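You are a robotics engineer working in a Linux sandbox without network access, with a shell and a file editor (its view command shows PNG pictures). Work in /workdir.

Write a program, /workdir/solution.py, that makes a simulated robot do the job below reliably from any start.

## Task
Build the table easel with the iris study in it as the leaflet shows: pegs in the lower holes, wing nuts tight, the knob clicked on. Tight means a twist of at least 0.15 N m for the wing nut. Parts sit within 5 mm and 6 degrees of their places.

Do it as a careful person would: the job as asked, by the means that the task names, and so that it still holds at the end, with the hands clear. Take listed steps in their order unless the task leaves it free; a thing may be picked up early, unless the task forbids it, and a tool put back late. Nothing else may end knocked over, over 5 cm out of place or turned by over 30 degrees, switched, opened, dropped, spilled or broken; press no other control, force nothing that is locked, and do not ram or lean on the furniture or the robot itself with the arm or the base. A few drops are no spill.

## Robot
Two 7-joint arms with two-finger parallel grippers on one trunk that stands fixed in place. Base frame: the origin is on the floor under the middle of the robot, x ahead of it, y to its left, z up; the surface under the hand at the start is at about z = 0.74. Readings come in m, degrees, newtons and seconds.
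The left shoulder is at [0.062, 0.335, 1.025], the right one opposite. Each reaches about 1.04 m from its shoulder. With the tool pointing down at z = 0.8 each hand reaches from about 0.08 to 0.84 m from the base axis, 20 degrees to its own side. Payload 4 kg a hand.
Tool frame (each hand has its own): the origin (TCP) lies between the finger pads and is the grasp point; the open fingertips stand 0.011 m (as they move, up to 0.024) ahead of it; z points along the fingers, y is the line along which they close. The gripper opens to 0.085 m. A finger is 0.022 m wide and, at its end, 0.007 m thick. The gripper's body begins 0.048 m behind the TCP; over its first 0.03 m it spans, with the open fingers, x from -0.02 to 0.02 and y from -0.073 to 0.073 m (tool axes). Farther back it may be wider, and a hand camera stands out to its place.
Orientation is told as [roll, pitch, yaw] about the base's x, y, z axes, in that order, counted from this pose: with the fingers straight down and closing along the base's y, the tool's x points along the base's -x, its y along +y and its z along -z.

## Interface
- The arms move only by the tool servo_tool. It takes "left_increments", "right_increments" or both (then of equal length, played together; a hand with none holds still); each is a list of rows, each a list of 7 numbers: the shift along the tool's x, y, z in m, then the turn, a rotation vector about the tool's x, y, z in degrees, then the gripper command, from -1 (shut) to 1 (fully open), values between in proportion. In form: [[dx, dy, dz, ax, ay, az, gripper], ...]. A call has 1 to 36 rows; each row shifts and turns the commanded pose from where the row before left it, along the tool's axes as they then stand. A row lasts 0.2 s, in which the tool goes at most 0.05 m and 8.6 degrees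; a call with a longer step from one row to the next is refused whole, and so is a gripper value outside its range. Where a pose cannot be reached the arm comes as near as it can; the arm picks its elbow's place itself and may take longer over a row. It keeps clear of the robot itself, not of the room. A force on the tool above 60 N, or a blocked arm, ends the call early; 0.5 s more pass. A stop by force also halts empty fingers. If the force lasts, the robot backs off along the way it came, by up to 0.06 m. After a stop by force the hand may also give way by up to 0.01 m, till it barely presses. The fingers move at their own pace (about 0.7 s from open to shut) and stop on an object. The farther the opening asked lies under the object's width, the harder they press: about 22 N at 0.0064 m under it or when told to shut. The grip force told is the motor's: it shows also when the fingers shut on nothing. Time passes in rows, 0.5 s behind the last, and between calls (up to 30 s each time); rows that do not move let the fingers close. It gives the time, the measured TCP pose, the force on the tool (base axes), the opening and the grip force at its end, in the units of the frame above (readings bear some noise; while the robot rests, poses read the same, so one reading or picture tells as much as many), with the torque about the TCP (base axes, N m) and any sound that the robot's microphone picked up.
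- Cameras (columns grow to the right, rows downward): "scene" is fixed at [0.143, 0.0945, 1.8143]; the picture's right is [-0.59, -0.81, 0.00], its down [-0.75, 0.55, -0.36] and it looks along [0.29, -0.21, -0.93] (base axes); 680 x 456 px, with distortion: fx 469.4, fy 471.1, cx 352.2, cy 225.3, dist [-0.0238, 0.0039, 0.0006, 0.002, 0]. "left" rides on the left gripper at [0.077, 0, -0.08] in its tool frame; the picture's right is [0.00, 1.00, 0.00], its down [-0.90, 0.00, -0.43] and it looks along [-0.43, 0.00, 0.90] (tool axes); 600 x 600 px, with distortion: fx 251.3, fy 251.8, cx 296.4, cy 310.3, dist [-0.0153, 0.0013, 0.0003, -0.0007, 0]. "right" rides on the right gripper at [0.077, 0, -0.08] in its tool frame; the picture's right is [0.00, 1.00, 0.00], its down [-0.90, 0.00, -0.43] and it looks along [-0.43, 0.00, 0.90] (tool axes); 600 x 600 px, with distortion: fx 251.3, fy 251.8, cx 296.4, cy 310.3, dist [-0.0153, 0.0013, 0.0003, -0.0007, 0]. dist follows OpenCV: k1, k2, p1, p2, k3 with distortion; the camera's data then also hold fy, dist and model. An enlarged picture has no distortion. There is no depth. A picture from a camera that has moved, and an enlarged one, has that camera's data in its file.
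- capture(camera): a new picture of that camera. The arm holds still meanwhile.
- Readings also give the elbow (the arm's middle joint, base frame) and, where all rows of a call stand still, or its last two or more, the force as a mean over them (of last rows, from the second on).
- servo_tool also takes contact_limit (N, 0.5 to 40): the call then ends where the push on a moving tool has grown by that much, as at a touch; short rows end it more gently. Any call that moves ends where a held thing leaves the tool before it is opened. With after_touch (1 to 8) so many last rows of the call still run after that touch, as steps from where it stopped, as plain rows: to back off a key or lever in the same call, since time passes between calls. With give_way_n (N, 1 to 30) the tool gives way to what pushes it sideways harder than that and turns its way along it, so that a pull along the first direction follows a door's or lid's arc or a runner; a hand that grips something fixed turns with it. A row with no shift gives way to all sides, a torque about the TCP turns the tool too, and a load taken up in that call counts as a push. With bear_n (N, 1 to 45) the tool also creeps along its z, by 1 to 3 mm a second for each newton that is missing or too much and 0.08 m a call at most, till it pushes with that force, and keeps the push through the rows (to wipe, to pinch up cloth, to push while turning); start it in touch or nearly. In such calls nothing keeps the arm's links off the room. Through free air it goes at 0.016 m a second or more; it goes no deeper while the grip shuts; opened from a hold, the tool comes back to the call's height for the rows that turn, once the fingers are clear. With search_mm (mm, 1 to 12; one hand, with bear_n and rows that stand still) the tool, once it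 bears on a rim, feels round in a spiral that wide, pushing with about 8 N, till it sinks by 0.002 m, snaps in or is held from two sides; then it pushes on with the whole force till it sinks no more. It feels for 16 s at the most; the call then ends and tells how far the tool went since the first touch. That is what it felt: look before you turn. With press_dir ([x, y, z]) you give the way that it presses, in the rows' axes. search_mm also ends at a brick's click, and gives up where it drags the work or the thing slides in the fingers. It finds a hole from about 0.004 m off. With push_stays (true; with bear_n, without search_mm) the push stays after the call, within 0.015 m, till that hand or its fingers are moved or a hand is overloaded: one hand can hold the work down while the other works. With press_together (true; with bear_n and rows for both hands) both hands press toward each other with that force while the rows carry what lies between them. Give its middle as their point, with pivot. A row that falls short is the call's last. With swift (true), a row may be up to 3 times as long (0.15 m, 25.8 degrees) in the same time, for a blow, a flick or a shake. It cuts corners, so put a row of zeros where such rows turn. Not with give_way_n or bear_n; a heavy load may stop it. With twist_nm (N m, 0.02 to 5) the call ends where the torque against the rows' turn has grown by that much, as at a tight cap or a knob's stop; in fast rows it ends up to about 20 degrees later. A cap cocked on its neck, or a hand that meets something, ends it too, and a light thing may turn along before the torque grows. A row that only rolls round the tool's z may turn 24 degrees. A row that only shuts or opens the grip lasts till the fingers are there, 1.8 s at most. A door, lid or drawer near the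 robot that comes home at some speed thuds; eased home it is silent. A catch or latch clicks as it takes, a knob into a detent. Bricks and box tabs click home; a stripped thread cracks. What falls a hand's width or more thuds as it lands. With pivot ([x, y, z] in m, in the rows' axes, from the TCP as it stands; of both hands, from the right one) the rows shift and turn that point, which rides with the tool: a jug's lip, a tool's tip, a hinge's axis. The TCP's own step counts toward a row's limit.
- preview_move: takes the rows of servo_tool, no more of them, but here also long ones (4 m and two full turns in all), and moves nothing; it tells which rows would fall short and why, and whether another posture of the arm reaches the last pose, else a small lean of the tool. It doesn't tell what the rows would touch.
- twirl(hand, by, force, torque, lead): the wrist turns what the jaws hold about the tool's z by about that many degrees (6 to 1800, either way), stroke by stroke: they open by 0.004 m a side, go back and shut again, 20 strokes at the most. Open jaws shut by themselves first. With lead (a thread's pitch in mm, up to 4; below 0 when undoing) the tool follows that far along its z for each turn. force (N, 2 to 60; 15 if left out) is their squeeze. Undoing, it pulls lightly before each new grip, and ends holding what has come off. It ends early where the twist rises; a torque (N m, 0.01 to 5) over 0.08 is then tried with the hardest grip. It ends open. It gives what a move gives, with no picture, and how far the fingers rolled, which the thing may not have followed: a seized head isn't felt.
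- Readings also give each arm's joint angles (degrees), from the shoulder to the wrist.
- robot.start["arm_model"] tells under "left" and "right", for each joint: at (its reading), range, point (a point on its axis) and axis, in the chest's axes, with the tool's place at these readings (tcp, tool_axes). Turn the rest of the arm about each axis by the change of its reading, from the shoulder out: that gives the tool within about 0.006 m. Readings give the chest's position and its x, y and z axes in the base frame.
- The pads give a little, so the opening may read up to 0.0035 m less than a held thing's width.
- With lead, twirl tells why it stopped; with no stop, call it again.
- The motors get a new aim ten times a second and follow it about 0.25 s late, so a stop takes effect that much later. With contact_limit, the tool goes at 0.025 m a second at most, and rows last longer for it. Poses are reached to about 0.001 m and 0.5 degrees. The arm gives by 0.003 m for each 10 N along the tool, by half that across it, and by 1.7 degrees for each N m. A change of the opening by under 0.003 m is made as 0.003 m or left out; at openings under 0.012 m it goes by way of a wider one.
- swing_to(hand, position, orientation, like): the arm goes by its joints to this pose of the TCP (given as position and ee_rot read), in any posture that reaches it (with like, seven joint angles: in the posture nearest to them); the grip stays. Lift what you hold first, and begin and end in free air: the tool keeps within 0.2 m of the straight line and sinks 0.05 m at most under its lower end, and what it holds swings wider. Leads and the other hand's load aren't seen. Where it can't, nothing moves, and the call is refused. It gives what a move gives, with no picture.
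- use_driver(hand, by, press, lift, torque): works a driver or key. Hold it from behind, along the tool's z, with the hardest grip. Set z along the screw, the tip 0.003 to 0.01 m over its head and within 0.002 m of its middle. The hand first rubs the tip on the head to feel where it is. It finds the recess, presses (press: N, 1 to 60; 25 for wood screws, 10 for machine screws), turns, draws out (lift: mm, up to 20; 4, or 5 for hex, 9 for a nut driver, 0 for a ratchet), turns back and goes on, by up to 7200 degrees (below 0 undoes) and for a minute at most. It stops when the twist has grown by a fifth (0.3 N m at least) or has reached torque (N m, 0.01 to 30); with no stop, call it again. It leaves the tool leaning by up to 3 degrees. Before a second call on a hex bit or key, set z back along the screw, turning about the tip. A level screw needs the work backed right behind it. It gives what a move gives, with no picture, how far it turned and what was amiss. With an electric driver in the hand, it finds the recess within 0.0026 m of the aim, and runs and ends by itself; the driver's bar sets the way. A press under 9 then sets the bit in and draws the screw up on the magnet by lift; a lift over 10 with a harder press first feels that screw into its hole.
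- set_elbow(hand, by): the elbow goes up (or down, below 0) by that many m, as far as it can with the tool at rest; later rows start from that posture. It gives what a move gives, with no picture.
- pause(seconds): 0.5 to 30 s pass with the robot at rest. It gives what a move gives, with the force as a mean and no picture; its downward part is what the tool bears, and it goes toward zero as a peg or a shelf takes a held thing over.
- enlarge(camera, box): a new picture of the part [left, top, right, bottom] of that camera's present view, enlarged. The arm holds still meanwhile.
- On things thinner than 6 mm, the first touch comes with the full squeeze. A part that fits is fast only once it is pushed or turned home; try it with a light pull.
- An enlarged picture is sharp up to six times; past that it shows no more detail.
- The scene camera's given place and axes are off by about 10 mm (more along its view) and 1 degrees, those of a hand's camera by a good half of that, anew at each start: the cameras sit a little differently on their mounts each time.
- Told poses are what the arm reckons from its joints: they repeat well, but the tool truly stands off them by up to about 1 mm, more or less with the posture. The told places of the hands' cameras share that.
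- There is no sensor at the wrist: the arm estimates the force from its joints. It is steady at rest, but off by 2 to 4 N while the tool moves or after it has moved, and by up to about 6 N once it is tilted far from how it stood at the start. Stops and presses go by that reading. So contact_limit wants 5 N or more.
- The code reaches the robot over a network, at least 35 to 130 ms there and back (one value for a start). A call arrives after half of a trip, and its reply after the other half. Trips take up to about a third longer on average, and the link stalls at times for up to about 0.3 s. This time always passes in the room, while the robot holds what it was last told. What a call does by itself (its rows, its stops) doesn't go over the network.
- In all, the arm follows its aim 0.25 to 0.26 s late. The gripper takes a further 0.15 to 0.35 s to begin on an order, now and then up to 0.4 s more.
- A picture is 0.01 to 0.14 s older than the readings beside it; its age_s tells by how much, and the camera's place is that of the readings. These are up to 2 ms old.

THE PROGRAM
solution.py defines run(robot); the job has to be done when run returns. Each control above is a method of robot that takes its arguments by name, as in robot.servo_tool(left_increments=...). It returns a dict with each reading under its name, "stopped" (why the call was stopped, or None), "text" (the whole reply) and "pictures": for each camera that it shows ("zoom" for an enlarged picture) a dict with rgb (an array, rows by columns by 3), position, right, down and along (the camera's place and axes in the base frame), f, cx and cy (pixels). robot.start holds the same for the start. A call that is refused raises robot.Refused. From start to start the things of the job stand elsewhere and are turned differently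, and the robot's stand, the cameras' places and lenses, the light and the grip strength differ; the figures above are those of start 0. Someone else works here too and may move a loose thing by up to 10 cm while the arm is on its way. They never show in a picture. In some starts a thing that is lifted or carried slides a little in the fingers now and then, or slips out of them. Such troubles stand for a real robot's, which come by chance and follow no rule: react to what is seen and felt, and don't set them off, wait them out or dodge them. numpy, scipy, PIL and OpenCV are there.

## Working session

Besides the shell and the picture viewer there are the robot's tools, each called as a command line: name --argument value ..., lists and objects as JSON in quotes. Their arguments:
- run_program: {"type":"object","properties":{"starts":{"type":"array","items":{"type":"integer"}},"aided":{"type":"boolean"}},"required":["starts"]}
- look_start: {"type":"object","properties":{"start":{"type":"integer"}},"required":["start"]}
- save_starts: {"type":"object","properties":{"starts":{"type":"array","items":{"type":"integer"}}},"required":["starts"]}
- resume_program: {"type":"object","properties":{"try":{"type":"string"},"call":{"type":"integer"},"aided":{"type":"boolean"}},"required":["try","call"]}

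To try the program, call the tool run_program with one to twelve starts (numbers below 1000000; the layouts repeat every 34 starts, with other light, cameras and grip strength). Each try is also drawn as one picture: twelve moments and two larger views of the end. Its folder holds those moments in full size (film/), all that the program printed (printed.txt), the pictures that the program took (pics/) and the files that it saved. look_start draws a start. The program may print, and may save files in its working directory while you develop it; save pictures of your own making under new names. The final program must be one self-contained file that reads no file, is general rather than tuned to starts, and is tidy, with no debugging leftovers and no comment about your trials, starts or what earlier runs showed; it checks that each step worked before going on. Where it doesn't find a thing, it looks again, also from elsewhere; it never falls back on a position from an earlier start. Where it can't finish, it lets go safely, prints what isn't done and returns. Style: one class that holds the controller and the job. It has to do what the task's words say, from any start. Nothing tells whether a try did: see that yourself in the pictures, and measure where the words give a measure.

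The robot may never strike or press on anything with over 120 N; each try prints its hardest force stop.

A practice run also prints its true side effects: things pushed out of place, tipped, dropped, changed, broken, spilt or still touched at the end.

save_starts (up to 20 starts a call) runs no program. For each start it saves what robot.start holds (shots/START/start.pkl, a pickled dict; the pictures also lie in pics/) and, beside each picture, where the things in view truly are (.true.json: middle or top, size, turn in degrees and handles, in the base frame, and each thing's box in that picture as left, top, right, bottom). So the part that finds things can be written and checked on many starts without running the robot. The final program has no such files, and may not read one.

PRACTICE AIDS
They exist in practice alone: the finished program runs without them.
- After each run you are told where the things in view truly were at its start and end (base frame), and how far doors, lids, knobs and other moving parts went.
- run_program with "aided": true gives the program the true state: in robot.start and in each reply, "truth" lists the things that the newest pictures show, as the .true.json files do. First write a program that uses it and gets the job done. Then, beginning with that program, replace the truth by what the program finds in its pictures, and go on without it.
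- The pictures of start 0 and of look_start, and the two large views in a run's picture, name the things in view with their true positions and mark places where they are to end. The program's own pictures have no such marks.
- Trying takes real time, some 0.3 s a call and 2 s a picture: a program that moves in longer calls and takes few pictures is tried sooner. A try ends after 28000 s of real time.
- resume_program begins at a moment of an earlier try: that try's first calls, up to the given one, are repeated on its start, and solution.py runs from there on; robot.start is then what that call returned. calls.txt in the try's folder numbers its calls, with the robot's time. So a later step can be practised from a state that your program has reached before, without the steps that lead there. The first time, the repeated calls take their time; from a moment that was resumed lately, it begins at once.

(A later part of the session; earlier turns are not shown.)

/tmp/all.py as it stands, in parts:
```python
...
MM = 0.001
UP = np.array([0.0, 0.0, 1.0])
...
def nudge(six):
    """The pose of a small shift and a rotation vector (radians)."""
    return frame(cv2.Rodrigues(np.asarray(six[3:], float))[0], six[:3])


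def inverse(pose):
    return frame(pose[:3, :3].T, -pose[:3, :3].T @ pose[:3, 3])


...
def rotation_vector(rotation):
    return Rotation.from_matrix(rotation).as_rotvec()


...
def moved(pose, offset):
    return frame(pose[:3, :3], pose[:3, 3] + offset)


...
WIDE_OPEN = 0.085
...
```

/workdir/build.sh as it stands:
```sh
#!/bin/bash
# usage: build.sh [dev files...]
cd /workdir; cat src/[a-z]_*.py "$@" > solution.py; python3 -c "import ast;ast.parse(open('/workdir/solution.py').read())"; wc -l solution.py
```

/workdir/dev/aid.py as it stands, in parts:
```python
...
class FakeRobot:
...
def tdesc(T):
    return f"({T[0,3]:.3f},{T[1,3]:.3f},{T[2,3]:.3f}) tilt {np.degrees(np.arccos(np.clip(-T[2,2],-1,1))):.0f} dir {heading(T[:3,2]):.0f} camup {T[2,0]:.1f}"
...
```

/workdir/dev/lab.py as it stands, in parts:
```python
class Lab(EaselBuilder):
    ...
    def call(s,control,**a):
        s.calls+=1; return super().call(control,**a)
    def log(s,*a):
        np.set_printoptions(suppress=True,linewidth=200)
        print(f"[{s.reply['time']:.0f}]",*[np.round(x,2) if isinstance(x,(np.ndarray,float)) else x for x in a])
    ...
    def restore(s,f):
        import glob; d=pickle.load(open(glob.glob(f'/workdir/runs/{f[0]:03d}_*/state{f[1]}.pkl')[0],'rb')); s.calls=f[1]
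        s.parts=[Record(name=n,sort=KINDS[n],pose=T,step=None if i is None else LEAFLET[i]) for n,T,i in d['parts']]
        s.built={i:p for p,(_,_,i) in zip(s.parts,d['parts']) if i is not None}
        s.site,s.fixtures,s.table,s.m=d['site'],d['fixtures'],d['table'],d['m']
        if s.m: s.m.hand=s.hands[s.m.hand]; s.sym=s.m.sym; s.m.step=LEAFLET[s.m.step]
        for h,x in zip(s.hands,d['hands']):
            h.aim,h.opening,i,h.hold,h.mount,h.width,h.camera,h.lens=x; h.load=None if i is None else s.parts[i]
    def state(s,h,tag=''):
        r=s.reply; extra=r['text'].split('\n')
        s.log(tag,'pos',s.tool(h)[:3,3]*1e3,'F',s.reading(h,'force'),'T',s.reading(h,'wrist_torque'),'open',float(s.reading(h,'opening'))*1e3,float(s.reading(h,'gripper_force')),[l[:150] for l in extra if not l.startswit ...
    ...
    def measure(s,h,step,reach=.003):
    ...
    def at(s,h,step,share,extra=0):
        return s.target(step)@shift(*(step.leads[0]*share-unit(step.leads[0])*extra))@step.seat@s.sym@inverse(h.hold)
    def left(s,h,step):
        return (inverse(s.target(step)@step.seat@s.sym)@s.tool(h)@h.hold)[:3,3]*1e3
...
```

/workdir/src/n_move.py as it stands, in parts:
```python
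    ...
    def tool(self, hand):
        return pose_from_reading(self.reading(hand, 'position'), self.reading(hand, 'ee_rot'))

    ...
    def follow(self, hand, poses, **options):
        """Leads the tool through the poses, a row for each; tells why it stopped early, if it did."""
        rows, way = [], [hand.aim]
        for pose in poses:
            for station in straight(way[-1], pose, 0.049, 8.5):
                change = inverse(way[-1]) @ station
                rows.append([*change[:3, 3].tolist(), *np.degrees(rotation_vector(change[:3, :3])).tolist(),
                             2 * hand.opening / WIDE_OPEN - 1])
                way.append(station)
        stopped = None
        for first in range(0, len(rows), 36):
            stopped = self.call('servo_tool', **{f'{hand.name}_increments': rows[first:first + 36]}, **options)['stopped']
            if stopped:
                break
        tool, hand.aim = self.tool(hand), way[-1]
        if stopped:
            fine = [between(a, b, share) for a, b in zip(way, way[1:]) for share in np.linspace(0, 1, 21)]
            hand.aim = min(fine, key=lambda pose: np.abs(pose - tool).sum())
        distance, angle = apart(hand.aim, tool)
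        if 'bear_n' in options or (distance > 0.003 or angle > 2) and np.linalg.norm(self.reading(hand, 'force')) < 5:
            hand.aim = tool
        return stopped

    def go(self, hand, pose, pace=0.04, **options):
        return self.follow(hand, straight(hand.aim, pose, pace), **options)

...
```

```bash
cd /workdir && cat src/p_look.py src/q_calib.py dev/aid.py dev/lab.py dev/t1.py
```

```text
    # ------------------------------------------------------------ measuring in pictures

    def picture(self, hand, points=None, margin=12):
        """A new view from a hand's camera (from the scene camera for no hand), enlarged round the points."""
        lens = hand.lens if hand else self.scene
        tool = self.tool(hand) if hand else self.scene.told
        mount = hand.mount if hand else self.scene_mount
        lens.pose = tool @ mount @ hand.camera if hand else tool @ mount
        size = lens.size
        if points is not None:
            uv = np.clip(project(lens, points), 0, size - 1)
            share = float(np.clip(((np.ptp(uv, axis=0) + 2 * margin) / size).max(), 1 / 5, 1))
        if points is None or share > 0.9:
            view = make_view(self.call('capture', camera=lens.camera)['pictures'][lens.camera], lens.camera)
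        else:
            low = np.clip((uv.min(0) + uv.max(0) - share * size) / 2, 0, size * (1 - share))
            box = np.concatenate([low, low + share * size]).astype(int).tolist()
            view = make_view(self.call('enlarge', camera=lens.camera, box=box)['pictures']['zoom'], lens.camera)
        view.hand, view.tool, view.mounted = hand, tool, inverse(tool) @ view.told
        view.pose = tool @ mount @ view.mounted
        for each in self.hands:
            boxes = hand_boxes(float(self.reading(each, 'opening')))
            view.blockers.append((boxes[:9] if each is hand else boxes, self.tool(each), 0.0))
            for link in link_boxes(each.arm, self.joints(each))[0] if each is not hand else ():
                view.blockers.append((np.stack([-link[4], link[4]], 1)[None], frame(link[:3].T, link[3]), 0.0))
        return view

    def adjust(self, views, groups, reach, shown=None):
        """Fits groups of parts to the views; each group is (parts, pivot, spreads in mm and degrees).

        The result tells the new poses, and for each part how many samples were in sight and matched.
        reach is how far off, in metres, the parts may appear at first.
        """
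        parts = list({id(part): part for members, _, _ in groups for part in members}.values())
        spreads = np.array([spread for _, _, spread in groups], float) * ([MM] * 3 + [np.pi / 180] * 3)
        free, starts = spreads > 0, [view.pose for view in views]
        pivots = [(pivot, inverse(pivot)) for _, pivot, _ in groups]
        poses = {}

        def arrange(numbers):
            sixes = np.zeros(spreads.shape)
            sixes[free] = numbers
            poses.update({id(part): part.pose for part in parts})
            for (members, _, _), (pivot, back), six in zip(groups[::-1], pivots[::-1], sixes[::-1]):
                motion = pivot @ nudge(six) @ back
                poses.update({id(part): motion @ poses[id(part)] for part in members})
            return [(part, view, start, part.sort.form, poses[id(part)]) for view, start in zip(views, starts)
                    for part in shown or parts]

        def others(part, _):
            return [(each.sort.form.solids, poses.get(id(each), each.pose), -0.0004) for each in self.parts
                    if each is not part and each.pose is not None
                    and np.linalg.norm(each.pose[:3, 3] - part.pose[:3, 3]) < 0.35]

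        near = np.median([np.linalg.norm(apply(p.pose, p.sort.form.middle) - starts[0][:3, 3]) for p in shown or parts])
        widest = float(np.clip(reach * views[0].f / near, 3, 30))
        result = fit(arrange, spreads[free], [r for r in (widest, widest / 2, widest / 4) if r > 3] + [3, 2], others)
        sights = arrange(result.numbers)
        result.poses = dict(poses)
        result.seen = {id(part): (0, 0.0) for part in parts}
        for (part, *_), (count, share) in zip(sights, result.support):
            before = result.seen[id(part)]
            result.seen[id(part)] = (before[0] + count, (before[0] * before[1] + count * share) / max(before[0] + count, 1))
        self.sketch(views, sights, others, result)
        return result

    def sketch(self, views, sights, others, result):
        pass

    def viewpoint(self, hands, point, distance, unlike=(), slants=(0, 20, 40)):
        """A hand, and a free pose and posture for it, that shows a point well from that far; None if there is none.

        The tool is turned by 80 degrees at least from the poses in unlike.
        """
        best = Record(cost=np.inf)
        for hand in hands:
            sight = hand.camera[:3, :3] @ unit((0, -0.3, 1))
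            tools, costs = [], []
            for slant, yaw in itertools.product(slants, range(0, 360, 30)):
                for side in range(0, 360, 45) if slant else (0,):
                    tool = turn((np.cos(np.radians(side)), np.sin(np.radians(side)), 0), slant) @ turn('z', yaw)
                    tool = tool @ frame(FINGERS_DOWN)
                    tool[:3, 3] = point - tool[:3, :3] @ (hand.camera[:3, 3] + sight * distance)
                    if all(apart(tool, pose)[1] >= 80 for pose in unlike):
                        tools.append(tool)
                        costs.append(slant / 25)
            if not tools:
                continue
            tools = np.array(tools)
            joints = postures(hand.arm, tools)
            cost = strain(hand.arm, joints) + np.abs(np.nan_to_num(joints) - self.joints(hand)).max(2) / 120
            boxes = placed(hand_boxes(WIDE_OPEN), tools)
            free = (clearance(boxes, self.obstacles(hand.load)) > 0.03) & (lowest(boxes) > self.height + 0.03)
            cost += np.where(free, costs, np.inf)[:, None]
            i, k = np.unravel_index(cost.argmin(), cost.shape)
            if cost[i, k] < best.cost:
                best = Record(cost=cost[i, k], hand=hand, pose=tools[i], joints=joints[i, k])
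        return best if np.isfinite(best.cost) else None

    def calibrate(self, views, reaches):
        """Fits together how the cameras sit on their mounts and where the loose parts lie."""
        parts = [part for part in self.parts if part.pose is not None]
        cameras = [hand for hand in (None, *self.hands) if any(view.hand is hand for view in views)]
        spreads = [s for hand in cameras for s in np.array([6, 6, 12, 10, 10, 10]) * (MM if hand else 2 * MM)]
        spreads += [s for view in views for s in ([0.0003] * 3 + [0.0006] * 3 if view.hand else [1e-6] * 6)]
        spreads += [0.02, 0.02, 0.03] + [0.003, 0.003, 0.05] * len(parts)
        middles = [apply(part.pose, part.sort.form.middle) for part in parts]
        mounts, poses = {}, {}

        def arrange(numbers):
            sixes, threes = np.split(numbers, [6 * (len(cameras) + len(views))])
            sixes, threes = sixes.reshape(-1, 6), threes.reshape(-1, 3)
            common = about(np.mean(middles, 0), nudge((*threes[0, :2], 0, 0, 0, threes[0, 2])))
            for part, middle, (x, y, yaw) in zip(parts, middles, threes[1:]):
                poses[id(part)] = common @ about(middle, nudge((x, y, 0, 0, 0, yaw))) @ part.pose
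            for hand, six in zip(cameras, sixes):
                mounts[id(hand)] = (hand.mount @ hand.camera @ nudge(six) @ inverse(hand.camera) if hand
                                    else self.scene_mount @ nudge(six))
            eyes = [view.tool @ nudge(six) @ mounts[id(view.hand)] @ view.mounted
                    for view, six in zip(views, sixes[len(cameras):])]
            return [(part, views[i], eyes[i], part.sort.form, poses[id(part)]) for i, part in pairs]

        def others(part, _):
            return [(each.sort.form.solids, poses[id(each)], -0.0004) for each in parts
                    if each is not part and np.linalg.norm(each.pose[:3, 3] - part.pose[:3, 3]) < 0.25]

        pairs = [(i, part) for i, view in enumerate(views) for part in parts
                 if len(edge_samples(view, part.sort.form, part.pose).uv) > 12 and part.name not in ('peg', 'nut', 'knob')]
        result = fit(arrange, spreads, reaches, others)
        self.sketch(views, arrange(result.numbers), others, result)
        for part in parts:
            part.pose = poses[id(part)]
        for hand in filter(None, cameras):
            hand.mount = mounts[id(hand)]
        self.scene_mount = mounts.get(id(None), self.scene_mount)
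        for view in views:
            view.pose = view.tool @ mounts[id(view.hand)] @ view.mounted
        return result

# ---- dev aids
import json,pickle,time,os
TRUE_NAMES={'weighted easel sole':'sole','easel foot':'foot','easel upright':'upright','ledge peg':'peg','picture ledge':'ledge','top rail':'rail','easel mast':'mast','iris study':'study','picture clamp':'clamp','brush trough':'trough','wing nut':'nut','mast knob':'knob'}
def true_things(s):
    t={}
    for c in ('scene','left','right'):
        for k in json.load(open(f'/workdir/shots/{s}/pics/000_{c}.true.json'))['things']:
            t[(k['name'],tuple(k['centre']))]=k
    return list(t.values())
def true_pose(k):
    n=TRUE_NAMES[k['name']]; R=turn('z',k['yaw'])
    if k['tilt']>45: R=R@(turn('y',-90) if n=='mast' else turn('x',-90 if n=='upright' else 90))
    T=R.copy(); T[:3,3]=np.array(k['centre'])-R[:3,:3]@KINDS[n].form.middle
    T[2,3]+=.74+.006*(n=='study')-apply(T,corners(KINDS[n].form.bounds))[:,2].min()
    return n,T
def true_parts(s):
    return [Record(name=n,sort=KINDS[n],pose=T,step=None) for n,T in map(true_pose,true_things(s))]
class FakeRobot:
    class Refused(Exception): pass
    def __init__(s,n): s.start=pickle.load(open(f'/workdir/shots/{n}/start.pkl','rb'))
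def tdesc(T):
    return f"({T[0,3]:.3f},{T[1,3]:.3f},{T[2,3]:.3f}) tilt {np.degrees(np.arccos(np.clip(-T[2,2],-1,1))):.0f} dir {heading(T[:3,2]):.0f} camup {T[2,0]:.1f}"
def draw_fit(view,items,result=None,label=''):
    im=view.image[:,:,::-1].copy()
    for form,T,oth in items:
        s=edge_samples(view,form,T,oth,gap=5)
        if not len(s.uv): continue
        off,st=edge_matches(view,s,2); ok=((np.abs(off)<1.5)&(st>0)).any(1)
        for u,k in zip(s.uv,ok): cv2.circle(im,tuple(np.round(u*16).astype(int)),14,(0,255,0) if k else (255,0,255),-1,cv2.LINE_AA,4)
    cv2.putText(im,label,(4,im.shape[0]-6),0,.5,(0,255,255),1)
    return im

class Lab(EaselBuilder):
    count=0; calls=0
    def call(s,control,**a):
        s.calls+=1; return super().call(control,**a)
    def log(s,*a):
        np.set_printoptions(suppress=True,linewidth=200)
        print(f"[{s.reply['time']:.0f}]",*[np.round(x,2) if isinstance(x,(np.ndarray,float)) else x for x in a])
    def sketch(s,views,sights,others,result):
        for v in views:
            s.count+=1
            cv2.imwrite(f'fit{s.count:03d}.png',draw_fit(v,[(f,T,others(p,v)) for p,vv,_,f,T in sights if vv is v],label=f't={s.reply["time"]:.0f} n={result.count} {result.share:.2f}'))
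    def setup0(s):
        s.parts=true_parts(0)
        s.table=Record(pose=shift(.235,.235,.74),depth=.7)
        s.fixtures['leaflet']=placed(block((720,900),(-540,-70),(740,1040))[None],np.eye(4))[0]
        s.fixtures['wall']=placed(block((935,1200),3000,(0,2000))[None],np.eye(4))[0]
        st=[p for p in s.parts if p.name=='study'][0]
        s.fixtures['stand']=placed(block(72,52,(-6,13))[None],st.pose)[0]
        s.site=s.parts[0].pose.copy(); s.parts[0].step=LEAFLET[0]; s.built[0]=s.parts[0]
    def save(s,m=None):
        if m: m=Record(**{**vars(m),'hand':int(m.hand is s.hands[1]),'sym':s.sym,'step':[i for i,x in enumerate(LEAFLET) if x is m.step][0]})
        pickle.dump(dict(parts=[(p.name,p.pose,None if p.step is None else [i for i,x in enumerate(LEAFLET) if x is p.step][0]) for p in s.parts],site=s.site,
            hands=[(h.aim,h.opening,None if h.load is None else [i for i,p in enumerate(s.parts) if p is h.load][0],h.hold,h.mount,getattr(h,'width',0),h.camera,h.lens) for h in s.hands],scene=s.scene,m=m,fixtures=s.fixtures,table=s.table),open(f'state{s.calls}.pkl','wb')); s.log('saved',s.calls)
    def restore(s,f):
        import glob; d=pickle.load(open(glob.glob(f'/workdir/runs/{f[0]:03d}_*/state{f[1]}.pkl')[0],'rb')); s.calls=f[1]
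        s.parts=[Record(name=n,sort=KINDS[n],pose=T,step=None if i is None else LEAFLET[i]) for n,T,i in d['parts']]
        s.built={i:p for p,(_,_,i) in zip(s.parts,d['parts']) if i is not None}
        s.site,s.fixtures,s.table,s.m=d['site'],d['fixtures'],d['table'],d['m']
        if s.m: s.m.hand=s.hands[s.m.hand]; s.sym=s.m.sym; s.m.step=LEAFLET[s.m.step]
        for h,x in zip(s.hands,d['hands']):
            h.aim,h.opening,i,h.hold,h.mount,h.width,h.camera,h.lens=x; h.load=None if i is None else s.parts[i]
    def state(s,h,tag=''):
        r=s.reply; extra=r['text'].split('\n')
        s.log(tag,'pos',s.tool(h)[:3,3]*1e3,'F',s.reading(h,'force'),'T',s.reading(h,'wrist_torque'),'open',float(s.reading(h,'opening'))*1e3,float(s.reading(h,'gripper_force')),[l[:150] for l in extra if not l.startswith(('left_','right_','chest','time','left joints','right joints'))])
    def truth(s,*names):
        r=s.call('capture',camera='scene')
        for k in r.get('truth',[]):
            if TRUE_NAMES.get(k['name']) in names: s.log('  true',{a:b for a,b in k.items() if a not in('box','size')})
    def park(s,h):
        T=pose_from_reading([.33,.42 if h.name=='left' else -.47,1.12],[0,0,60 if h.name=='left' else -70])
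        Q=postures(h.arm,T[None])[0]; c=strain(h.arm,Q)+np.abs(np.nan_to_num(Q)-s.joints(h)).max(1)/200
        if apart(s.tool(h),T)[0]>.01: s.travel(h,T,Q[c.argmin()])
    def pick(s,part,m):
        h=m.hand; s.park(s.other(h)); h.opening=WIDE_OPEN
        s.travel(h,moved(part.pose@m.tool,LIFT*UP),m.pick)
        v=s.picture(h,apply(part.pose,corners(part.sort.form.bounds)),25)
        r=s.adjust([v],[([part],shift(*apply(part.pose,part.sort.form.middle)),(5,5,.3,0,0,4))],.005)
        s.log('look',part.name,r.numbers*1e3,r.count,r.share); part.pose=r.poses[id(part)]
        T=part.pose@m.tool; h.opening=min(m.width+FINGER_ROOM,WIDE_OPEN)
        s.follow(h,straight(h.aim,moved(T,.05*UP))+straight(moved(T,.05*UP),moved(T,.025*UP),.008))
        st=s.go(h,T,.005,contact_limit=8)
        s.set_jaws(h,0); s.state(h,'grip')
        h.load,h.width,h.hold=part,m.width,inverse(s.tool(h))@part.pose; h.hold[1,3]=inverse(m.tool)[1,3]
        s.follow(h,straight(h.aim,moved(h.aim,.01*UP),.005)+straight(moved(h.aim,.01*UP),moved(h.aim,LIFT*UP),.02)); s.state(h,'lifted')
    def let_go(s,h,exit):
        part=h.load; part.pose=s.tool(h)@h.hold; h.load=None
        s.set_jaws(h,h.width+FINGER_ROOM); s.go(h,moved(h.aim,exit),.015)
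    def lay(s,m):
        h=m.hand; T=m.goal@inverse(h.hold)
        s.travel(h,moved(T,LIFT*UP),m.place); s.go(h,moved(T,.008*UP),.02); s.go(h,T,.004,contact_limit=6); s.state(h,'laid')
        s.let_go(h,m.exit)
    def target(s,step):
        goals=[s.built[n].pose@inverse(LEAFLET[n].seat) for n,_ in step.mates]
        if len(goals)==1: return goals[0]
        pts=[apply(g,p) for g,(_,p) in zip(goals,step.mates)]
        T=turn('z',heading(pts[1]-pts[0])); T[:3,3]=np.mean(pts,0)-T[:3,:3]@np.mean([p for _,p in step.mates],0)
        return T
    def measure(s,h,step,reach=.003):
        part=h.load; tool=s.tool(h); part.pose=tool@h.hold
        mates=[s.built[n] for n,_ in step.mates]
        pts=np.concatenate([apply(s.site,p+corners(block(60,60,60))) for _,p in step.mates]+[apply(part.pose,corners(part.sort.form.bounds))]*(step.name not in('upright','mast','study')))
        v=s.picture(h,pts)
        groups=[([part],tool,(1.5,.5,1.5,.4,2,.4)),(list(s.built.values()),s.site,(2,2,.4,0,0,1))]
        groups+=[([p],p.pose@shift(0,0,.014),(.4,.4,0,1,1,1) if p.name in('upright','mast') else (.4,.4,0,0,0,.5)) for p in mates if p.name!='sole']
        r=s.adjust([v],groups,reach)
        for p in [part,*s.built.values()]: p.pose=r.poses[id(p)]
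        s.site=s.built[0].pose; h.hold=inverse(tool)@part.pose
        s.log('measure',part.name,r.numbers*1e3,'err',r.error[:10]*1e3,[(p.name,r.seen[id(p)][0],round(r.seen[id(p)][1],2)) for p in [part,*s.built.values()]])
    def hover(s,m,part):
        h,step=m.hand,m.step; s.sym=inverse(s.site@step.seat)@m.goal
        T=m.goal@inverse(h.hold)
        s.travel(h,moved(T,s.site[:3,:3]@step.leads[-1]),m.place)
        if len(step.leads)>1: s.go(h,moved(T,s.site[:3,:3]@step.leads[0]),.01)
        for i in range(2):
            s.measure(h,step); s.go(h,s.at(h,step,1),.005)
    def at(s,h,step,share,extra=0):
        return s.target(step)@shift(*(step.leads[0]*share-unit(step.leads[0])*extra))@step.seat@s.sym@inverse(h.hold)
    def left(s,h,step):
        return (inverse(s.target(step)@step.seat@s.sym)@s.tool(h)@h.hold)[:3,3]*1e3
    def seated(s,n,m):
        p=m.hand.load; s.let_go(m.hand,m.exit); p.step=LEAFLET[n]; s.built[n]=p
    def choose(s,n):
        step=LEAFLET[n]
        return min([p for p in s.parts if p.name==step.name and p.step is None],key=lambda p:np.linalg.norm((p.pose-s.site@step.seat)[:3,3]))
    def fetch(s,n):
        p=s.choose(n)
        for i in range(3):
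            m=s.next_move(p,LEAFLET[n]); s.log(p.name,m.hand.name,'seat' if m.step else 'stage',m.cost,m.width,m.tool[:3,3]*1e3,tdesc(p.pose@m.tool),'|',tdesc(m.goal@m.tool))
            s.pick(p,m)
            if m.step: break
            s.lay(m)
        s.hover(m,p); return m
    def clear(s,p,n):
        fixed=s.obstacles(p); ev=np.arange(len(grasps_of(p.sort).cost))
        later=np.concatenate([fixed]+[placed(KINDS[x.name].form.hull,s.site@x.seat)[0] for x in LEAFLET[:n]])
        m=s.staging(p,LEAFLET[n],[s.all_options(h,p.sort,p.pose,ev,fixed) for h in s.hands],fixed,later)
        s.log('clear',p.name,m.hand.name,m.cost,m.width,tdesc(p.pose@m.tool),'|',tdesc(m.goal@m.tool))
        s.pick(p,m); s.lay(m)
    def calib0(s):
        for h in s.hands:
            s.park(s.other(h)); views=[]; poses=[]
            for slants in ((0,),(0,20),(40,)):
                w=s.viewpoint([h],np.array([.48,-.08,.75]),.31,poses,slants)
                s.travel(h,w.pose,w.joints); poses.append(w.pose)
                views.append(s.picture(h,on_plane(Record(**{**vars(h.lens),'pose':w.pose@h.camera}),[[120,50],[480,410]],.74),0))
            r=s.calibrate(views,[24,16,10,6,4,3,2]); s.log('calib',h.name,r.numbers[:6]*1e3,r.error[:6]*1e3,r.share)
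    def push(s,m,extra=.001,limit=6,pace=.004):
        h,step=m.hand,m.step
        st=s.go(h,s.at(h,step,0,extra),pace,contact_limit=limit); s.state(h,'pushed'); s.log('  left',s.left(h,step)); return st

def run(robot):
    s=Lab(robot); s.restore((12,61)); m=s.m; h=m.hand
    T=s.at(h,m.step,1.0); sole=s.built[0]
    def probe(tag,want,pic=True):
        a=s.tool(h); out=[tag,'read',(a-want)[:3,3]*1e3,np.degrees(rotation_vector(a[:3,:3]@want[:3,:3].T))]
        if pic:
            v=s.picture(h); b=v.told@inverse(h.camera)
            h.load.pose=b@h.hold
            r=s.adjust([v],[([sole],sole.pose,(2,2,.01,0,0,.01))],.002)
            r2=s.adjust([v],[([h.load],shift(*b[:3,3]),(2,2,.01,0,0,.01))],.002)
            out+=['told',(b-want)[:3,3]*1e3,'sole',r.numbers[:2]*1e3,'held',r2.numbers[:2]*1e3]
        s.log(*out)
    for i in range(3):
        s.go(h,moved(T,.008*UP)); s.go(h,T,.003); probe('down',T)
        s.call('pause',seconds=.5); probe(' pause',T)
        s.call('pause',seconds=2); probe(' pause2',T,False)
    for i in range(4):
        s.go(h,moved(T,.008*UP)); s.follow(h,straight(h.aim,T,.003)+[T,T,T]); probe('still rows',T,False)
    for i in range(4):
        s.go(h,moved(T,.008*UP)); s.go(h,T,.001); probe('slow',T,False)
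    for i in range(8):
        W=moved(T,[i*.0002,0,0]); s.go(h,W); probe('creep x',W,False)
    for i in range(8):
        W=moved(T,[0,0,.008-i*.001]); s.go(h,W); probe('creep z',W,False)
    for k in range(2):
      off=np.zeros(3); s.go(h,moved(T,.008*UP)); s.go(h,T,.003)
      for i in range(5):
        off-=(s.tool(h)-T)[:3,3]*(1,1,0); s.go(h,moved(T,off)); probe('integrate',T,False)
```

View /workdir/start0/pics/000_scene.png

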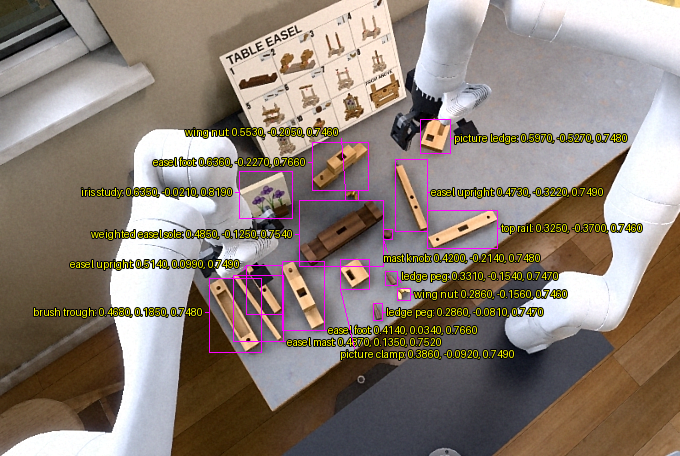

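```bash
cd /workdir && python3 - <<'E'
s=open('dev/lab.py').read()
s=s.replace("""    count=0; calls=0
""","""    count=0; calls=0
    def __init__(s,robot,n=0):
        if 'arm_model' not in robot.start or 'scene' not in robot.start.get('pictures',{}):
            super().__init__(FakeRobot(n)); s.robot=robot; s.reply=robot.start
            print('resumed keys',[k for k in robot.start if not k.startswith(('left','right'))])
        else: super().__init__(robot)
""")
open('dev/lab.py','w').write(s)
E
./build.sh dev/aid.py dev/lab.py dev/t1.py; ls runs; tail -5 runs/012_start0/calls.txt; sed -n 55,64p runs/012_start0/calls.txt
```

```text
1380 solution.py
002_start1
004_start1
005_start0
006_start0
007_start0
008_start0
009_start17
009_start18
009_start2
009_start33
010_start0
011_start0
012_start0
013_start0
97 185.1 s enlarge
98 186.1 s servo_tool
99 187.3 s servo_tool
100 187.5 s enlarge
101 187.7 s capture
55 113.2 s servo_tool
56 114.8 s servo_tool
57 120.7 s servo_tool
58 120.8 s enlarge
59 121.7 s servo_tool
60 121.9 s enlarge
61 122.8 s servo_tool
62 124.7 s servo_tool
63 124.8 s enlarge
64 126.5 s servo_tool
```

resume_program --try "012_start0" --call 61

```text
start 0: the program ran to its end; ended at 190 s after 64 calls; force stops 0; side effects: easel foot0 is still touched; picture: runs/014_start0/film.png
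truly, at the start (base frame, m): weighted easel sole middle [0.485, -0.125, 0.754], turned -90.0 degrees; easel foot middle [0.414, 0.034, 0.766], turned 82.0 degrees; easel upright middle [0.514, 0.099, 0.749], turned -90.0 degrees; ledge peg middle [0.286, -0.081, 0.747], turned -109.0 degrees; easel foot middle [0.636, -0.227, 0.766], turned -174.0 degrees; easel upright middle [0.473, -0.322, 0.749], turned -108.0 degrees; ledge peg middle [0.331, -0.154, 0.747], turned -92.0 degrees; picture ledge middle [0.597, -0.527, 0.748], turned -55.0 degrees; top rail middle [0.325, -0.37, 0.746], turned 79.0 degrees; easel mast middle [0.487, 0.135, 0.752], turned -178.0 degrees; iris study middle [0.635, -0.021, 0.819], turned -99.0 degrees; picture clamp middle [0.386, -0.092, 0.749], turned -3.0 degrees; brush trough middle [0.468, 0.185, 0.748], turned 178.0 degrees; wing nut middle [0.553, -0.205, 0.746], turned -150.0 degrees; wing nut middle [0.286, -0.156, 0.746], turned -89.0 degrees; mast knob middle [0.42, -0.214, 0.748], turned -109.0 degrees
truly, at the end (base frame, m): weighted easel sole middle [0.485, -0.125, 0.754], turned -90.0 degrees; easel foot middle [0.48, -0.055, 0.798], turned -90.0 degrees; easel upright middle [0.514, 0.099, 0.749], turned -90.0 degrees; ledge peg middle [0.286, -0.081, 0.747], turned -109.0 degrees; easel foot middle [0.636, -0.227, 0.766], turned -174.0 degrees; easel upright middle [0.473, -0.322, 0.749], turned -108.0 degrees; ledge peg middle [0.331, -0.154, 0.747], turned -92.0 degrees; picture ledge middle [0.597, -0.527, 0.748], turned -55.0 degrees; easel mast middle [0.487, 0.135, 0.752], turned -178.0 degrees; iris study middle [0.635, -0.021, 0.819], turned -99.0 degrees; picture clamp middle [0.34, -0.019, 0.749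], turned 0.0 degrees; brush trough middle [0.468, 0.185, 0.748], turned 178.0 degrees; wing nut middle [0.699, 0.079, 0.746], turned -160.0 degrees; wing nut middle [0.286, -0.156, 0.746], turned -89.0 degrees; mast knob middle [0.559, 0.022, 0.748], turned -80.0 degrees; picture rack middle [0.635, -0.021, 0.752], turned -99.0 degrees
] sole [0.09 0.14] held [0.88 0.26]
[133]  pause read [0.47 0.43 0.65] [ 0.15 -0.11 -0.04] told [-0.33  0.04  0.49] sole [0.13 0.09] held [0.87 0.27]
[135]  pause2 read [0.47 0.43 0.65] [ 0.15 -0.11 -0.04]
[137] down read [ 0.17  0.13 -0.05] [ 0.15 -0.01 -0.01] told [-0.64 -0.26  0.  ] sole [-0.02  0.1 ] held [0.89 0.26]
[139]  pause read [0.17 0.23 0.25] [ 0.15 -0.11 -0.04] told [-0.67 -0.15  0.31] sole [-0.01  0.09] held [0.87 0.27]
[142]  pause2 read [0.17 0.13 0.25] [ 0.15 -0.11 -0.04]
[144] still rows read [0.17 0.03 0.35] [ 0.15 -0.11 -0.04]
[147] still rows read [0.07 0.43 0.15] [ 0.15 -0.11 -0.04]
[150] still rows read [ 0.47  0.13 -0.05] [ 0.15 -0.11 -0.04]
[152] still rows read [ 0.37  0.13 -0.05] [ 0.15 -0.11 -0.04]
[155] slow read [ 0.37 -0.17 -0.65] [ 0.15 -0.01 -0.01]
[158] slow read [ 0.37 -0.47 -1.15] [ 0.15 -0.11 -0.04]
[161] slow read [ 0.17 -1.07 -1.15] [ 0.15 -0.11 -0.04]
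[164] slow read [ 0.27 -1.17 -1.95] [ 0.15 -0.01 -0.01]
[165] creep x read [ 0.37 -1.17 -1.75] [ 0.15 -0.11 -0.04]
[166] creep x read [ 0.17 -1.17 -1.75] [ 0.15 -0.11 -0.04]
[167] creep x read [-0.03 -1.17 -1.75] [ 0.15 -0.11 -0.04]
[168] creep x read [-0.23 -1.17 -1.75] [ 0.15 -0.11 -0.04]
[168] creep x read [-0.43 -1.17 -1.75] [ 0.15 -0.11 -0.04]
[169] creep x read [-0.63 -1.17 -1.75] [ 0.15 -0.11 -0.04]
[170] creep x read [ 0.37 -1.17 -1.85] [ 0.15 -0.11 -0.04]
[171] creep x read [ 0.07 -1.07 -1.75] [ 0.15 -0.11 -0.04]
[172] creep z read [ 0.27 -0.97 -1.25] [ 0.25 -0.11 -0.04]
[173] creep z read [ 0.37 -1.27 -2.25] [ 0.15 -0.01 -0.01]
[174] creep z read [ 0.37 -1.17 -1.15] [ 0.25 -0.11 -0.04]
[174] creep z read [ 0.27 -1.57 -1.65] [ 0.15 -0.01 -0.01]
[175] creep z read [ 0.37 -1.57 -2.25] [ 0.15 -0.01 -0.01]
[176] creep z read [ 0.37 -1.47 -2.25] [ 0.15 -0.11 -0.04]
[177] creep z read [ 0.37 -1.57 -1.35] [ 0.15 -0.11 -0.04]
[178] creep z read [ 0.37 -1.27 -1.65] [ 0.15 -0.11 -0.04]
[181] integrate read [-0.63 -0.87 -2.35] [ 0.15 -0.11 -0.04]
[181] integrate read [0.77 3.33 0.05] [-0.15  0.19  0.04]
[182] integrate read [-0.13 -0.17  0.25] [-0.15  0.19  0.04]
[183] integrate read [-0.13  0.03  0.15] [-0.25  0.19  0.04]
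[184] integrate read [-0.13 -0.07  0.15] [-0.25  0.19  0.04]
[187] integrate read [0.07 0.23 0.95] [-0.25  0.19  0.04]
[188] integrate read [-0.63 -0.67  0.55] [-0.25  0.19  0.04]
[188] integrate read [0.07 0.23 0.25] [-0.25  0.19  0.04]
[189] integrate read [0.07 0.23 0.25] [-0.25  0.19  0.04]
[190] integrate read [0.07 0.23 0.25] [-0.25  0.19  0.04]
```

```bash
cd /workdir && cat runs/014_start0/printed.txt | head -20
```

```text
resumed keys ['stopped', 'text', 'time', 'chest position', 'chest axes', 'pictures', 'arm_model']
[125] down read [0.37 0.03 0.15] [ 0.15 -0.11 -0.04] told [-0.47 -0.09 -0.15] sole [-0.07  0.21] held [0.87 0.27]
[126]  pause read [0.37 0.23 0.45] [ 0.15 -0.11 -0.04] told [-0.46  0.04  0.2 ] sole [0.01 0.15] held [0.88 0.27]
[129]  pause2 read [0.37 0.23 0.45] [ 0.15 -0.11 -0.04]
[131] down read [0.47 0.43 0.95] [ 0.15 -0.11 -0.04] told [-0.33  0.12  0.66] sole [0.09 0.14] held [0.88 0.26]
[133]  pause read [0.47 0.43 0.65] [ 0.15 -0.11 -0.04] told [-0.33  0.04  0.49] sole [0.13 0.09] held [0.87 0.27]
[135]  pause2 read [0.47 0.43 0.65] [ 0.15 -0.11 -0.04]
[137] down read [ 0.17  0.13 -0.05] [ 0.15 -0.01 -0.01] told [-0.64 -0.26  0.  ] sole [-0.02  0.1 ] held [0.89 0.26]
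[139]  pause read [0.17 0.23 0.25] [ 0.15 -0.11 -0.04] told [-0.67 -0.15  0.31] sole [-0.01  0.09] held [0.87 0.27]
[142]  pause2 read [0.17 0.13 0.25] [ 0.15 -0.11 -0.04]
[144] still rows read [0.17 0.03 0.35] [ 0.15 -0.11 -0.04]
[147] still rows read [0.07 0.43 0.15] [ 0.15 -0.11 -0.04]
[150] still rows read [ 0.47  0.13 -0.05] [ 0.15 -0.11 -0.04]
[152] still rows read [ 0.37  0.13 -0.05] [ 0.15 -0.11 -0.04]
[155] slow read [ 0.37 -0.17 -0.65] [ 0.15 -0.01 -0.01]
[158] slow read [ 0.37 -0.47 -1.15] [ 0.15 -0.11 -0.04]
[161] slow read [ 0.17 -1.07 -1.15] [ 0.15 -0.11 -0.04]
[164] slow read [ 0.27 -1.17 -1.95] [ 0.15 -0.01 -0.01]
[165] creep x read [ 0.37 -1.17 -1.75] [ 0.15 -0.11 -0.04]
[166] creep x read [ 0.17 -1.17 -1.75] [ 0.15 -0.11 -0.04]
```

```bash
cd /workdir && cat > dev/t1.py <<'E'

def run(robot):
    s=Lab(robot); s.restore((12,61)); m=s.m; h=m.hand
    s.log(tdesc(s.tool(h)))
    s.go(h,moved(h.aim,.03*UP))
    def rows(tag,r,n=36):
        a=s.tool(h); s.call('servo_tool',right_increments=[r+[-1]]*n); d=inverse(a)@s.tool(h)
        s.log(tag,d[:3,3]*1e3,np.degrees(rotation_vector(d[:3,:3])))
    for k in (1,-1):
        rows('0.14mm',[k*.00014,0,0,0,0,0]); rows('0.04mm',[k*.00004,0,0,0,0,0]); rows('0.04mm',[k*.00004,0,0,0,0,0])
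    for k in (1,-1):
        rows('0.14deg',[0,0,0,0,0,k*.14]); rows('0.04deg',[0,0,0,0,0,k*.04]); rows('0.04deg',[0,0,0,0,0,k*.04])
    for k in (1,-1):
        rows('0.014deg',[0,0,0,0,0,k*.014]); rows('0.014deg',[0,0,0,0,0,k*.014]); rows('0.014deg',[0,0,0,0,0,k*.014])
    print(s.reply['text'])
E
./build.sh dev/aid.py dev/lab.py dev/t1.py
```

```text
1366 solution.py
```

resume_program --try "012_start0" --call 61

```text
start 0: the program ran to its end; ended at 265 s after 19 calls; force stops 0; side effects: easel foot0 is still touched; picture: runs/015_start0/film.png
truly, at the start (base frame, m): weighted easel sole middle [0.485, -0.125, 0.754], turned -90.0 degrees; easel foot middle [0.414, 0.034, 0.766], turned 82.0 degrees; easel upright middle [0.514, 0.099, 0.749], turned -90.0 degrees; ledge peg middle [0.286, -0.081, 0.747], turned -109.0 degrees; easel foot middle [0.636, -0.227, 0.766], turned -174.0 degrees; easel upright middle [0.473, -0.322, 0.749], turned -108.0 degrees; ledge peg middle [0.331, -0.154, 0.747], turned -92.0 degrees; picture ledge middle [0.597, -0.527, 0.748], turned -55.0 degrees; top rail middle [0.325, -0.37, 0.746], turned 79.0 degrees; easel mast middle [0.487, 0.135, 0.752], turned -178.0 degrees; iris study middle [0.635, -0.021, 0.819], turned -99.0 degrees; picture clamp middle [0.386, -0.092, 0.749], turned -3.0 degrees; brush trough middle [0.468, 0.185, 0.748], turned 178.0 degrees; wing nut middle [0.553, -0.205, 0.746], turned -150.0 degrees; wing nut middle [0.286, -0.156, 0.746], turned -89.0 degrees; mast knob middle [0.42, -0.214, 0.748], turned -109.0 degrees
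truly, at the end (base frame, m): weighted easel sole middle [0.485, -0.125, 0.754], turned -90.0 degrees; easel foot middle [0.48, -0.054, 0.828], turned -90.0 degrees; easel upright middle [0.514, 0.099, 0.749], turned -90.0 degrees; ledge peg middle [0.286, -0.081, 0.747], turned -109.0 degrees; easel foot middle [0.636, -0.227, 0.766], turned -174.0 degrees; ledge peg middle [0.331, -0.154, 0.747], turned -92.0 degrees; picture ledge middle [0.597, -0.527, 0.748], turned -55.0 degrees; easel mast middle [0.487, 0.135, 0.752], turned -178.0 degrees; iris study middle [0.635, -0.021, 0.819], turned -99.0 degrees; picture clamp middle [0.34, -0.019, 0.749], turned 0.0 degrees; brush trough middle [0.468, 0.185, 0.748], turned 178.0 degrees; wing nut middle [0.699, 0.079, 0.746], turned -160.0 degrees; wing nut middle [0.286, -0.156, 0.746], turned -89.0 degrees; mast knob middle [0.559, 0.022, 0.748], turned -80.0 degrees; picture rack middle [0.635, -0.021, 0.752], turned -99.0 degrees; easel leaflet middle [0.819, -0.296, 0.873], turned -94.0 degrees
resumed keys ['stopped', 'text', 'time', 'chest position', 'chest axes', 'pictures', 'arm_model']
[123] (0.485,-0.067,0.810) tilt 15 dir 90 camup -0.3
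[131] 0.14mm [ 3.23 -0.73  0.9 ] [ 0.03 -0.    0.1 ]
[139] 0.04mm [-0.12  0.   -0.07] [0. 0. 0.]
[147] 0.04mm [0. 0. 0.] [0. 0. 0.]
[155] 0.14mm [-2.83  0.63  0.23] [0. 0. 0.]
[163] 0.04mm [0. 0. 0.] [0. 0. 0.]
[171] 0.04mm [0. 0. 0.] [0. 0. 0.]
[178] 0.14deg [-0.27 -0.4   0.17] [ 0.15 -0.06  5.12]
[186] 0.04deg [-0.62  0.36 -0.14] [-0.15  0.26  1.36]
[194] 0.04deg [ 0.28 -0.34  0.02] [ 0.05 -0.15  1.35]
[202] 0.14deg [-0.14 -0.08 -0.48] [ 0.15 -0.08 -5.13]
[210] 0.04deg [-0.19 -0.09  0.46] [-0.25  0.11 -0.97]
[218] 0.04deg [-0.1  0.1 -0.8] [-0.    0.31 -1.55]
[225] 0.014deg [0. 0. 0.] [0. 0. 0.]
[233] 0.014deg [ 0.17 -0.1   0.27] [-0.1  -0.2   0.39]
[241] 0.014deg [ 0.05 -0.    0.19] [0.13 0.1  0.48]
[249] 0.014deg [ 0.17 -0.1   0.27] [-0.15  0.   -0.58]
[257] 0.014deg [0.  0.1 0. ] [ 0.03 -0.    0.1 ]
[265] 0.014deg [-0.24  0.31 -0.14] [ 0.07 -0.2  -0.48]
time: 264.6
left_position: [0.3302, 0.42, 1.12]
left_ee_rot: [-0.2, 0.0, 60.3]
left_force: [1.5, 0.1, 0.2]
left_wrist_torque: [0.1, 0.27, -0.09]
left_opening: 0.0408
left_gripper_force: 0.1
left_joint angles: [55.1, -13.2, 59.3, 98.2, 11.2, 88.5, 123.0]
left_elbow: [0.015, 0.4091, 1.4361]
right_position: [0.4852, -0.0665, 0.8401]
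right_ee_rot: [0.2, -14.7, 89.2]
right_force: [-0.6, -0.4, -1.2]
right_wrist_torque: [0.08, -0.08, 0.14]
right_opening: 0.072
right_gripper_force: 22.0
right_joint angles: [49.4, 40.6, 40.6, 101.5, -51.5, 53.7, -73.2]
right_elbow: [0.2451, -0.1251, 1.342]
right joints allow a turn about the tool's z of: [110.0, -350.0]
chest position: [0.0003, 0.0, 1.0248]
chest axes: [[1.0, 0.0, 0.0], [0.0, 1.0, 0.0], [0.0, 0.0, 1.0]]
```

```bash
cd /workdir && python3 - <<'E'
s=open('src/n_move.py').read()
old=s[s.index("                change = inverse(way[-1]) @ station"):s.index("        stopped = None\n")]
new="""                change = inverse(way[-1]) @ station
                step, spin = change[:3, 3].round(4), np.degrees(rotation_vector(change[:3, :3])).round(2)
                rows.append([*step.tolist(), *spin.tolist(), 2 * hand.opening / WIDE_OPEN - 1])
                way.append(way[-1] @ nudge([*step, *np.radians(spin)]))
"""
s=s.replace(old,new)
open('src/n_move.py','w').write(s)
s=open('dev/lab.py').read()
s=s.replace("""    def push(s,m""","""    def exact(s,h,T,n=3):
        for i in range(n):
            s.go(h,T,.004); e=s.tool(h)[:3,3]-T[:3,3]
            if np.linalg.norm(e[:2])<.00025: break
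            h.aim=moved(h.aim,.7*e)
        s.log('exact',i,e*1e3)
    def search(s,m,mm=2,force=10,rows=3,down=-UP,**k):
        h=m.hand; t0=s.reply['time']
        st=s.follow(h,[h.aim]*rows,bear_n=force,search_mm=mm,press_dir=(h.aim[:3,:3].T@down).round(4).tolist(),**k)
        s.state(h,'search'); s.log('  left',s.left(h,m.step),'took',s.reply['time']-t0); return st
    def push(s,m""")
s=s.replace("[l[:150] for l in extra if not l.startswith(('left_','right_','chest','time','left joints','right joints'))]","[l[:330] for l in extra if not l.startswith(('left_','right_','chest','time','left joints','right joints'))]")
open('dev/lab.py','w').write(s)
E
cat > dev/t1.py <<'E'

def run(robot):
    s=Lab(robot); s.restore((12,61)); m=s.m; h=m.hand; h.aim=s.tool(h)
    for off in ((0,0),(1,1),(-1.5,.5)):
        s.exact(h,s.at(h,m.step,1)); s.measure(h,m.step)
        o=s.site[:3,:3]@np.array([*off,0])*MM
        s.exact(h,moved(s.at(h,m.step,30/32),o))
        st=s.go(h,moved(s.at(h,m.step,0),o),.004,contact_limit=6); s.state(h,'pushed'); s.log('  left',s.left(h,m.step))
        for i in range(2):
            if s.left(h,m.step)[2]>1.5: s.search(m)
        s.measure(h,m.step); s.log('  left',s.left(h,m.step))
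        if off==(-1.5,.5): break
        st=s.go(h,moved(h.aim,.034*UP),.004,contact_limit=10); s.state(h,'drawn')
E
./build.sh dev/aid.py dev/lab.py dev/t1.py
```

```text
1374 solution.py
```

resume_program --try "012_start0" --call 61

```text
start 0: the program ran to its end; ended at 181 s after 30 calls; force stops 0; side effects: easel foot0 is still touched; picture: runs/016_start0/film.png
truly, at the start (base frame, m): weighted easel sole middle [0.485, -0.125, 0.754], turned -90.0 degrees; easel foot middle [0.414, 0.034, 0.766], turned 82.0 degrees; easel upright middle [0.514, 0.099, 0.749], turned -90.0 degrees; ledge peg middle [0.286, -0.081, 0.747], turned -109.0 degrees; easel foot middle [0.636, -0.227, 0.766], turned -174.0 degrees; easel upright middle [0.473, -0.322, 0.749], turned -108.0 degrees; ledge peg middle [0.331, -0.154, 0.747], turned -92.0 degrees; picture ledge middle [0.597, -0.527, 0.748], turned -55.0 degrees; top rail middle [0.325, -0.37, 0.746], turned 79.0 degrees; easel mast middle [0.487, 0.135, 0.752], turned -178.0 degrees; iris study middle [0.635, -0.021, 0.819], turned -99.0 degrees; picture clamp middle [0.386, -0.092, 0.749], turned -3.0 degrees; brush trough middle [0.468, 0.185, 0.748], turned 178.0 degrees; wing nut middle [0.553, -0.205, 0.746], turned -150.0 degrees; wing nut middle [0.286, -0.156, 0.746], turned -89.0 degrees; mast knob middle [0.42, -0.214, 0.748], turned -109.0 degrees
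truly, at the end (base frame, m): weighted easel sole middle [0.483, -0.123, 0.754], turned -90.0 degrees; easel foot middle [0.477, -0.055, 0.776], turned -90.0 degrees; easel upright middle [0.514, 0.099, 0.749], turned -90.0 degrees; ledge peg middle [0.286, -0.081, 0.747], turned -109.0 degrees; easel foot middle [0.636, -0.227, 0.766], turned -174.0 degrees; easel upright middle [0.473, -0.322, 0.749], turned -108.0 degrees; ledge peg middle [0.331, -0.154, 0.747], turned -92.0 degrees; picture ledge middle [0.597, -0.527, 0.748], turned -55.0 degrees; top rail middle [0.325, -0.37, 0.746], turned 79.0 degrees; easel mast middle [0.487, 0.135, 0.752], turned -178.0 degrees; iris study middle [0.635, -0.021, 0.819], turned -99.0 degrees; picture clamp middle [0.34, -0.019, 0.749], turned 0.0 degrees; brush trough middle [0.468, 0.185, 0.748], turned 178.0 degrees; wing nut middle [0.699, 0.079, 0.746], turned -160.0 degrees; wing nut middle [0.286, -0.156, 0.746], turned -89.0 degrees; mast knob middle [0.559, 0.022, 0.748], turned -80.0 degrees
136] exact 2 [-0.37 -0.18 -0.67]
[136] measure foot [ 0.37  0.36 -0.19  1.52 12.16 -0.32  0.27 -0.24 -0.06  0.82] err [0.13 0.1  0.09 1.88 4.33 1.81 0.14 0.06 0.21 2.29] [('foot', 260, 0.77), ('sole', 195, 0.93)]
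[138] exact 2 [-0.34  0.6  -0.42]
[140] pushed pos [485.8 -68.2 794.1] F [ 0.6  0.5 -0.4] T [-0.05  0.12  0.14] open 72.0 21.9 ["stopped in row 6 (right hand): the force on the tool changed by as much as was asked; the commanded pose now lies on the row's line, as far along as the tool got"]
[140]   left [ 1.18  0.48 16.66]
[148] search pos [485.4 -67.7 777.5] F [0. 1. 1.] T [-0.26 -0.01  0.26] open 72.0 21.4 ['the right tool went since the first touch: [-0.0002, 0.0006, -0.0162]', 'stopped in row 3 (right hand): it sank and bears again, or is held from two sides; the commanded pose is now the measured one']
[148]   left [0.42 0.13 0.14] took 8.1
[148] measure foot [ -0.18  -0.05  -0.16  -0.13 -11.88   4.18  -0.19   0.03   0.02   0.36] err [0.14 0.12 0.1  1.92 4.13 2.15 0.11 0.04 0.15 2.3 ] [('foot', 217, 0.87), ('sole', 217, 0.97)]
[148]   left [0.04 0.18 0.46]
[151] drawn pos [485.8 -67.1 812. ] F [-0.7 -0.3 -1.7] T [ 0.07 -0.1   0.  ] open 72.0 22.0 []
[153] exact 2 [-0.61  0.43  0.16]
[153] measure foot [ 0.21 -0.14  0.17  0.08  1.68 -0.45  0.14 -0.12  0.03  0.43] err [0.13 0.1  0.1  1.95 4.02 1.92 0.14 0.06 0.21 2.33] [('foot', 258, 0.84), ('sole', 195, 0.92)]
[154] exact 0 [ 0.07  0.01 -0.49]
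[156] pushed pos [485.7 -65.1 793.9] F [-0.6  0.3  0.2] T [-0.04  0.05  0.22] open 72.0 21.7 ["stopped in row 5 (right hand): the force on the tool changed by as much as was asked; the commanded pose now lies on the row's line, as far along as the tool got"]
[156]   left [-2.03  0.81 16.45]
[164] search pos [485.6 -65.1 786.1] F [ 0.1  0.2 -2.4] T [0.01 0.03 0.08] open 72.0 21.6 ['the right tool went since the first touch: [-0.0002, -0.0004, -0.0077]', 'stopped in row 3 (right hand): it sank and bears again, or is held from two sides; the commanded pose is now the measured one']
[164]   left [-4.47  0.68  9.49] took 7.7
[181] search pos [482.4 -67.  782.3] F [ 0.1 -1.3  7.1] T [0.17 0.08 0.39] open 72.0 21.4 ['the right tool went since the first touch: [-0.0031, -0.0016, -0.0027]']
[181]   left [-4.63 -2.58  6.55] took 17.2
[181] measure foot [  0.67  -0.02  -1.14  -2.62 -25.93   2.54  -1.97  -1.89   0.02   7.14] err [ 0.28  0.1   0.26  3.25 12.81  2.83  0.15  0.05  0.14  2.46] [('foot', 222, 0.36), ('sole', 191, 0.91)]
[181]   left [-2.54 -0.25  7.79]
```

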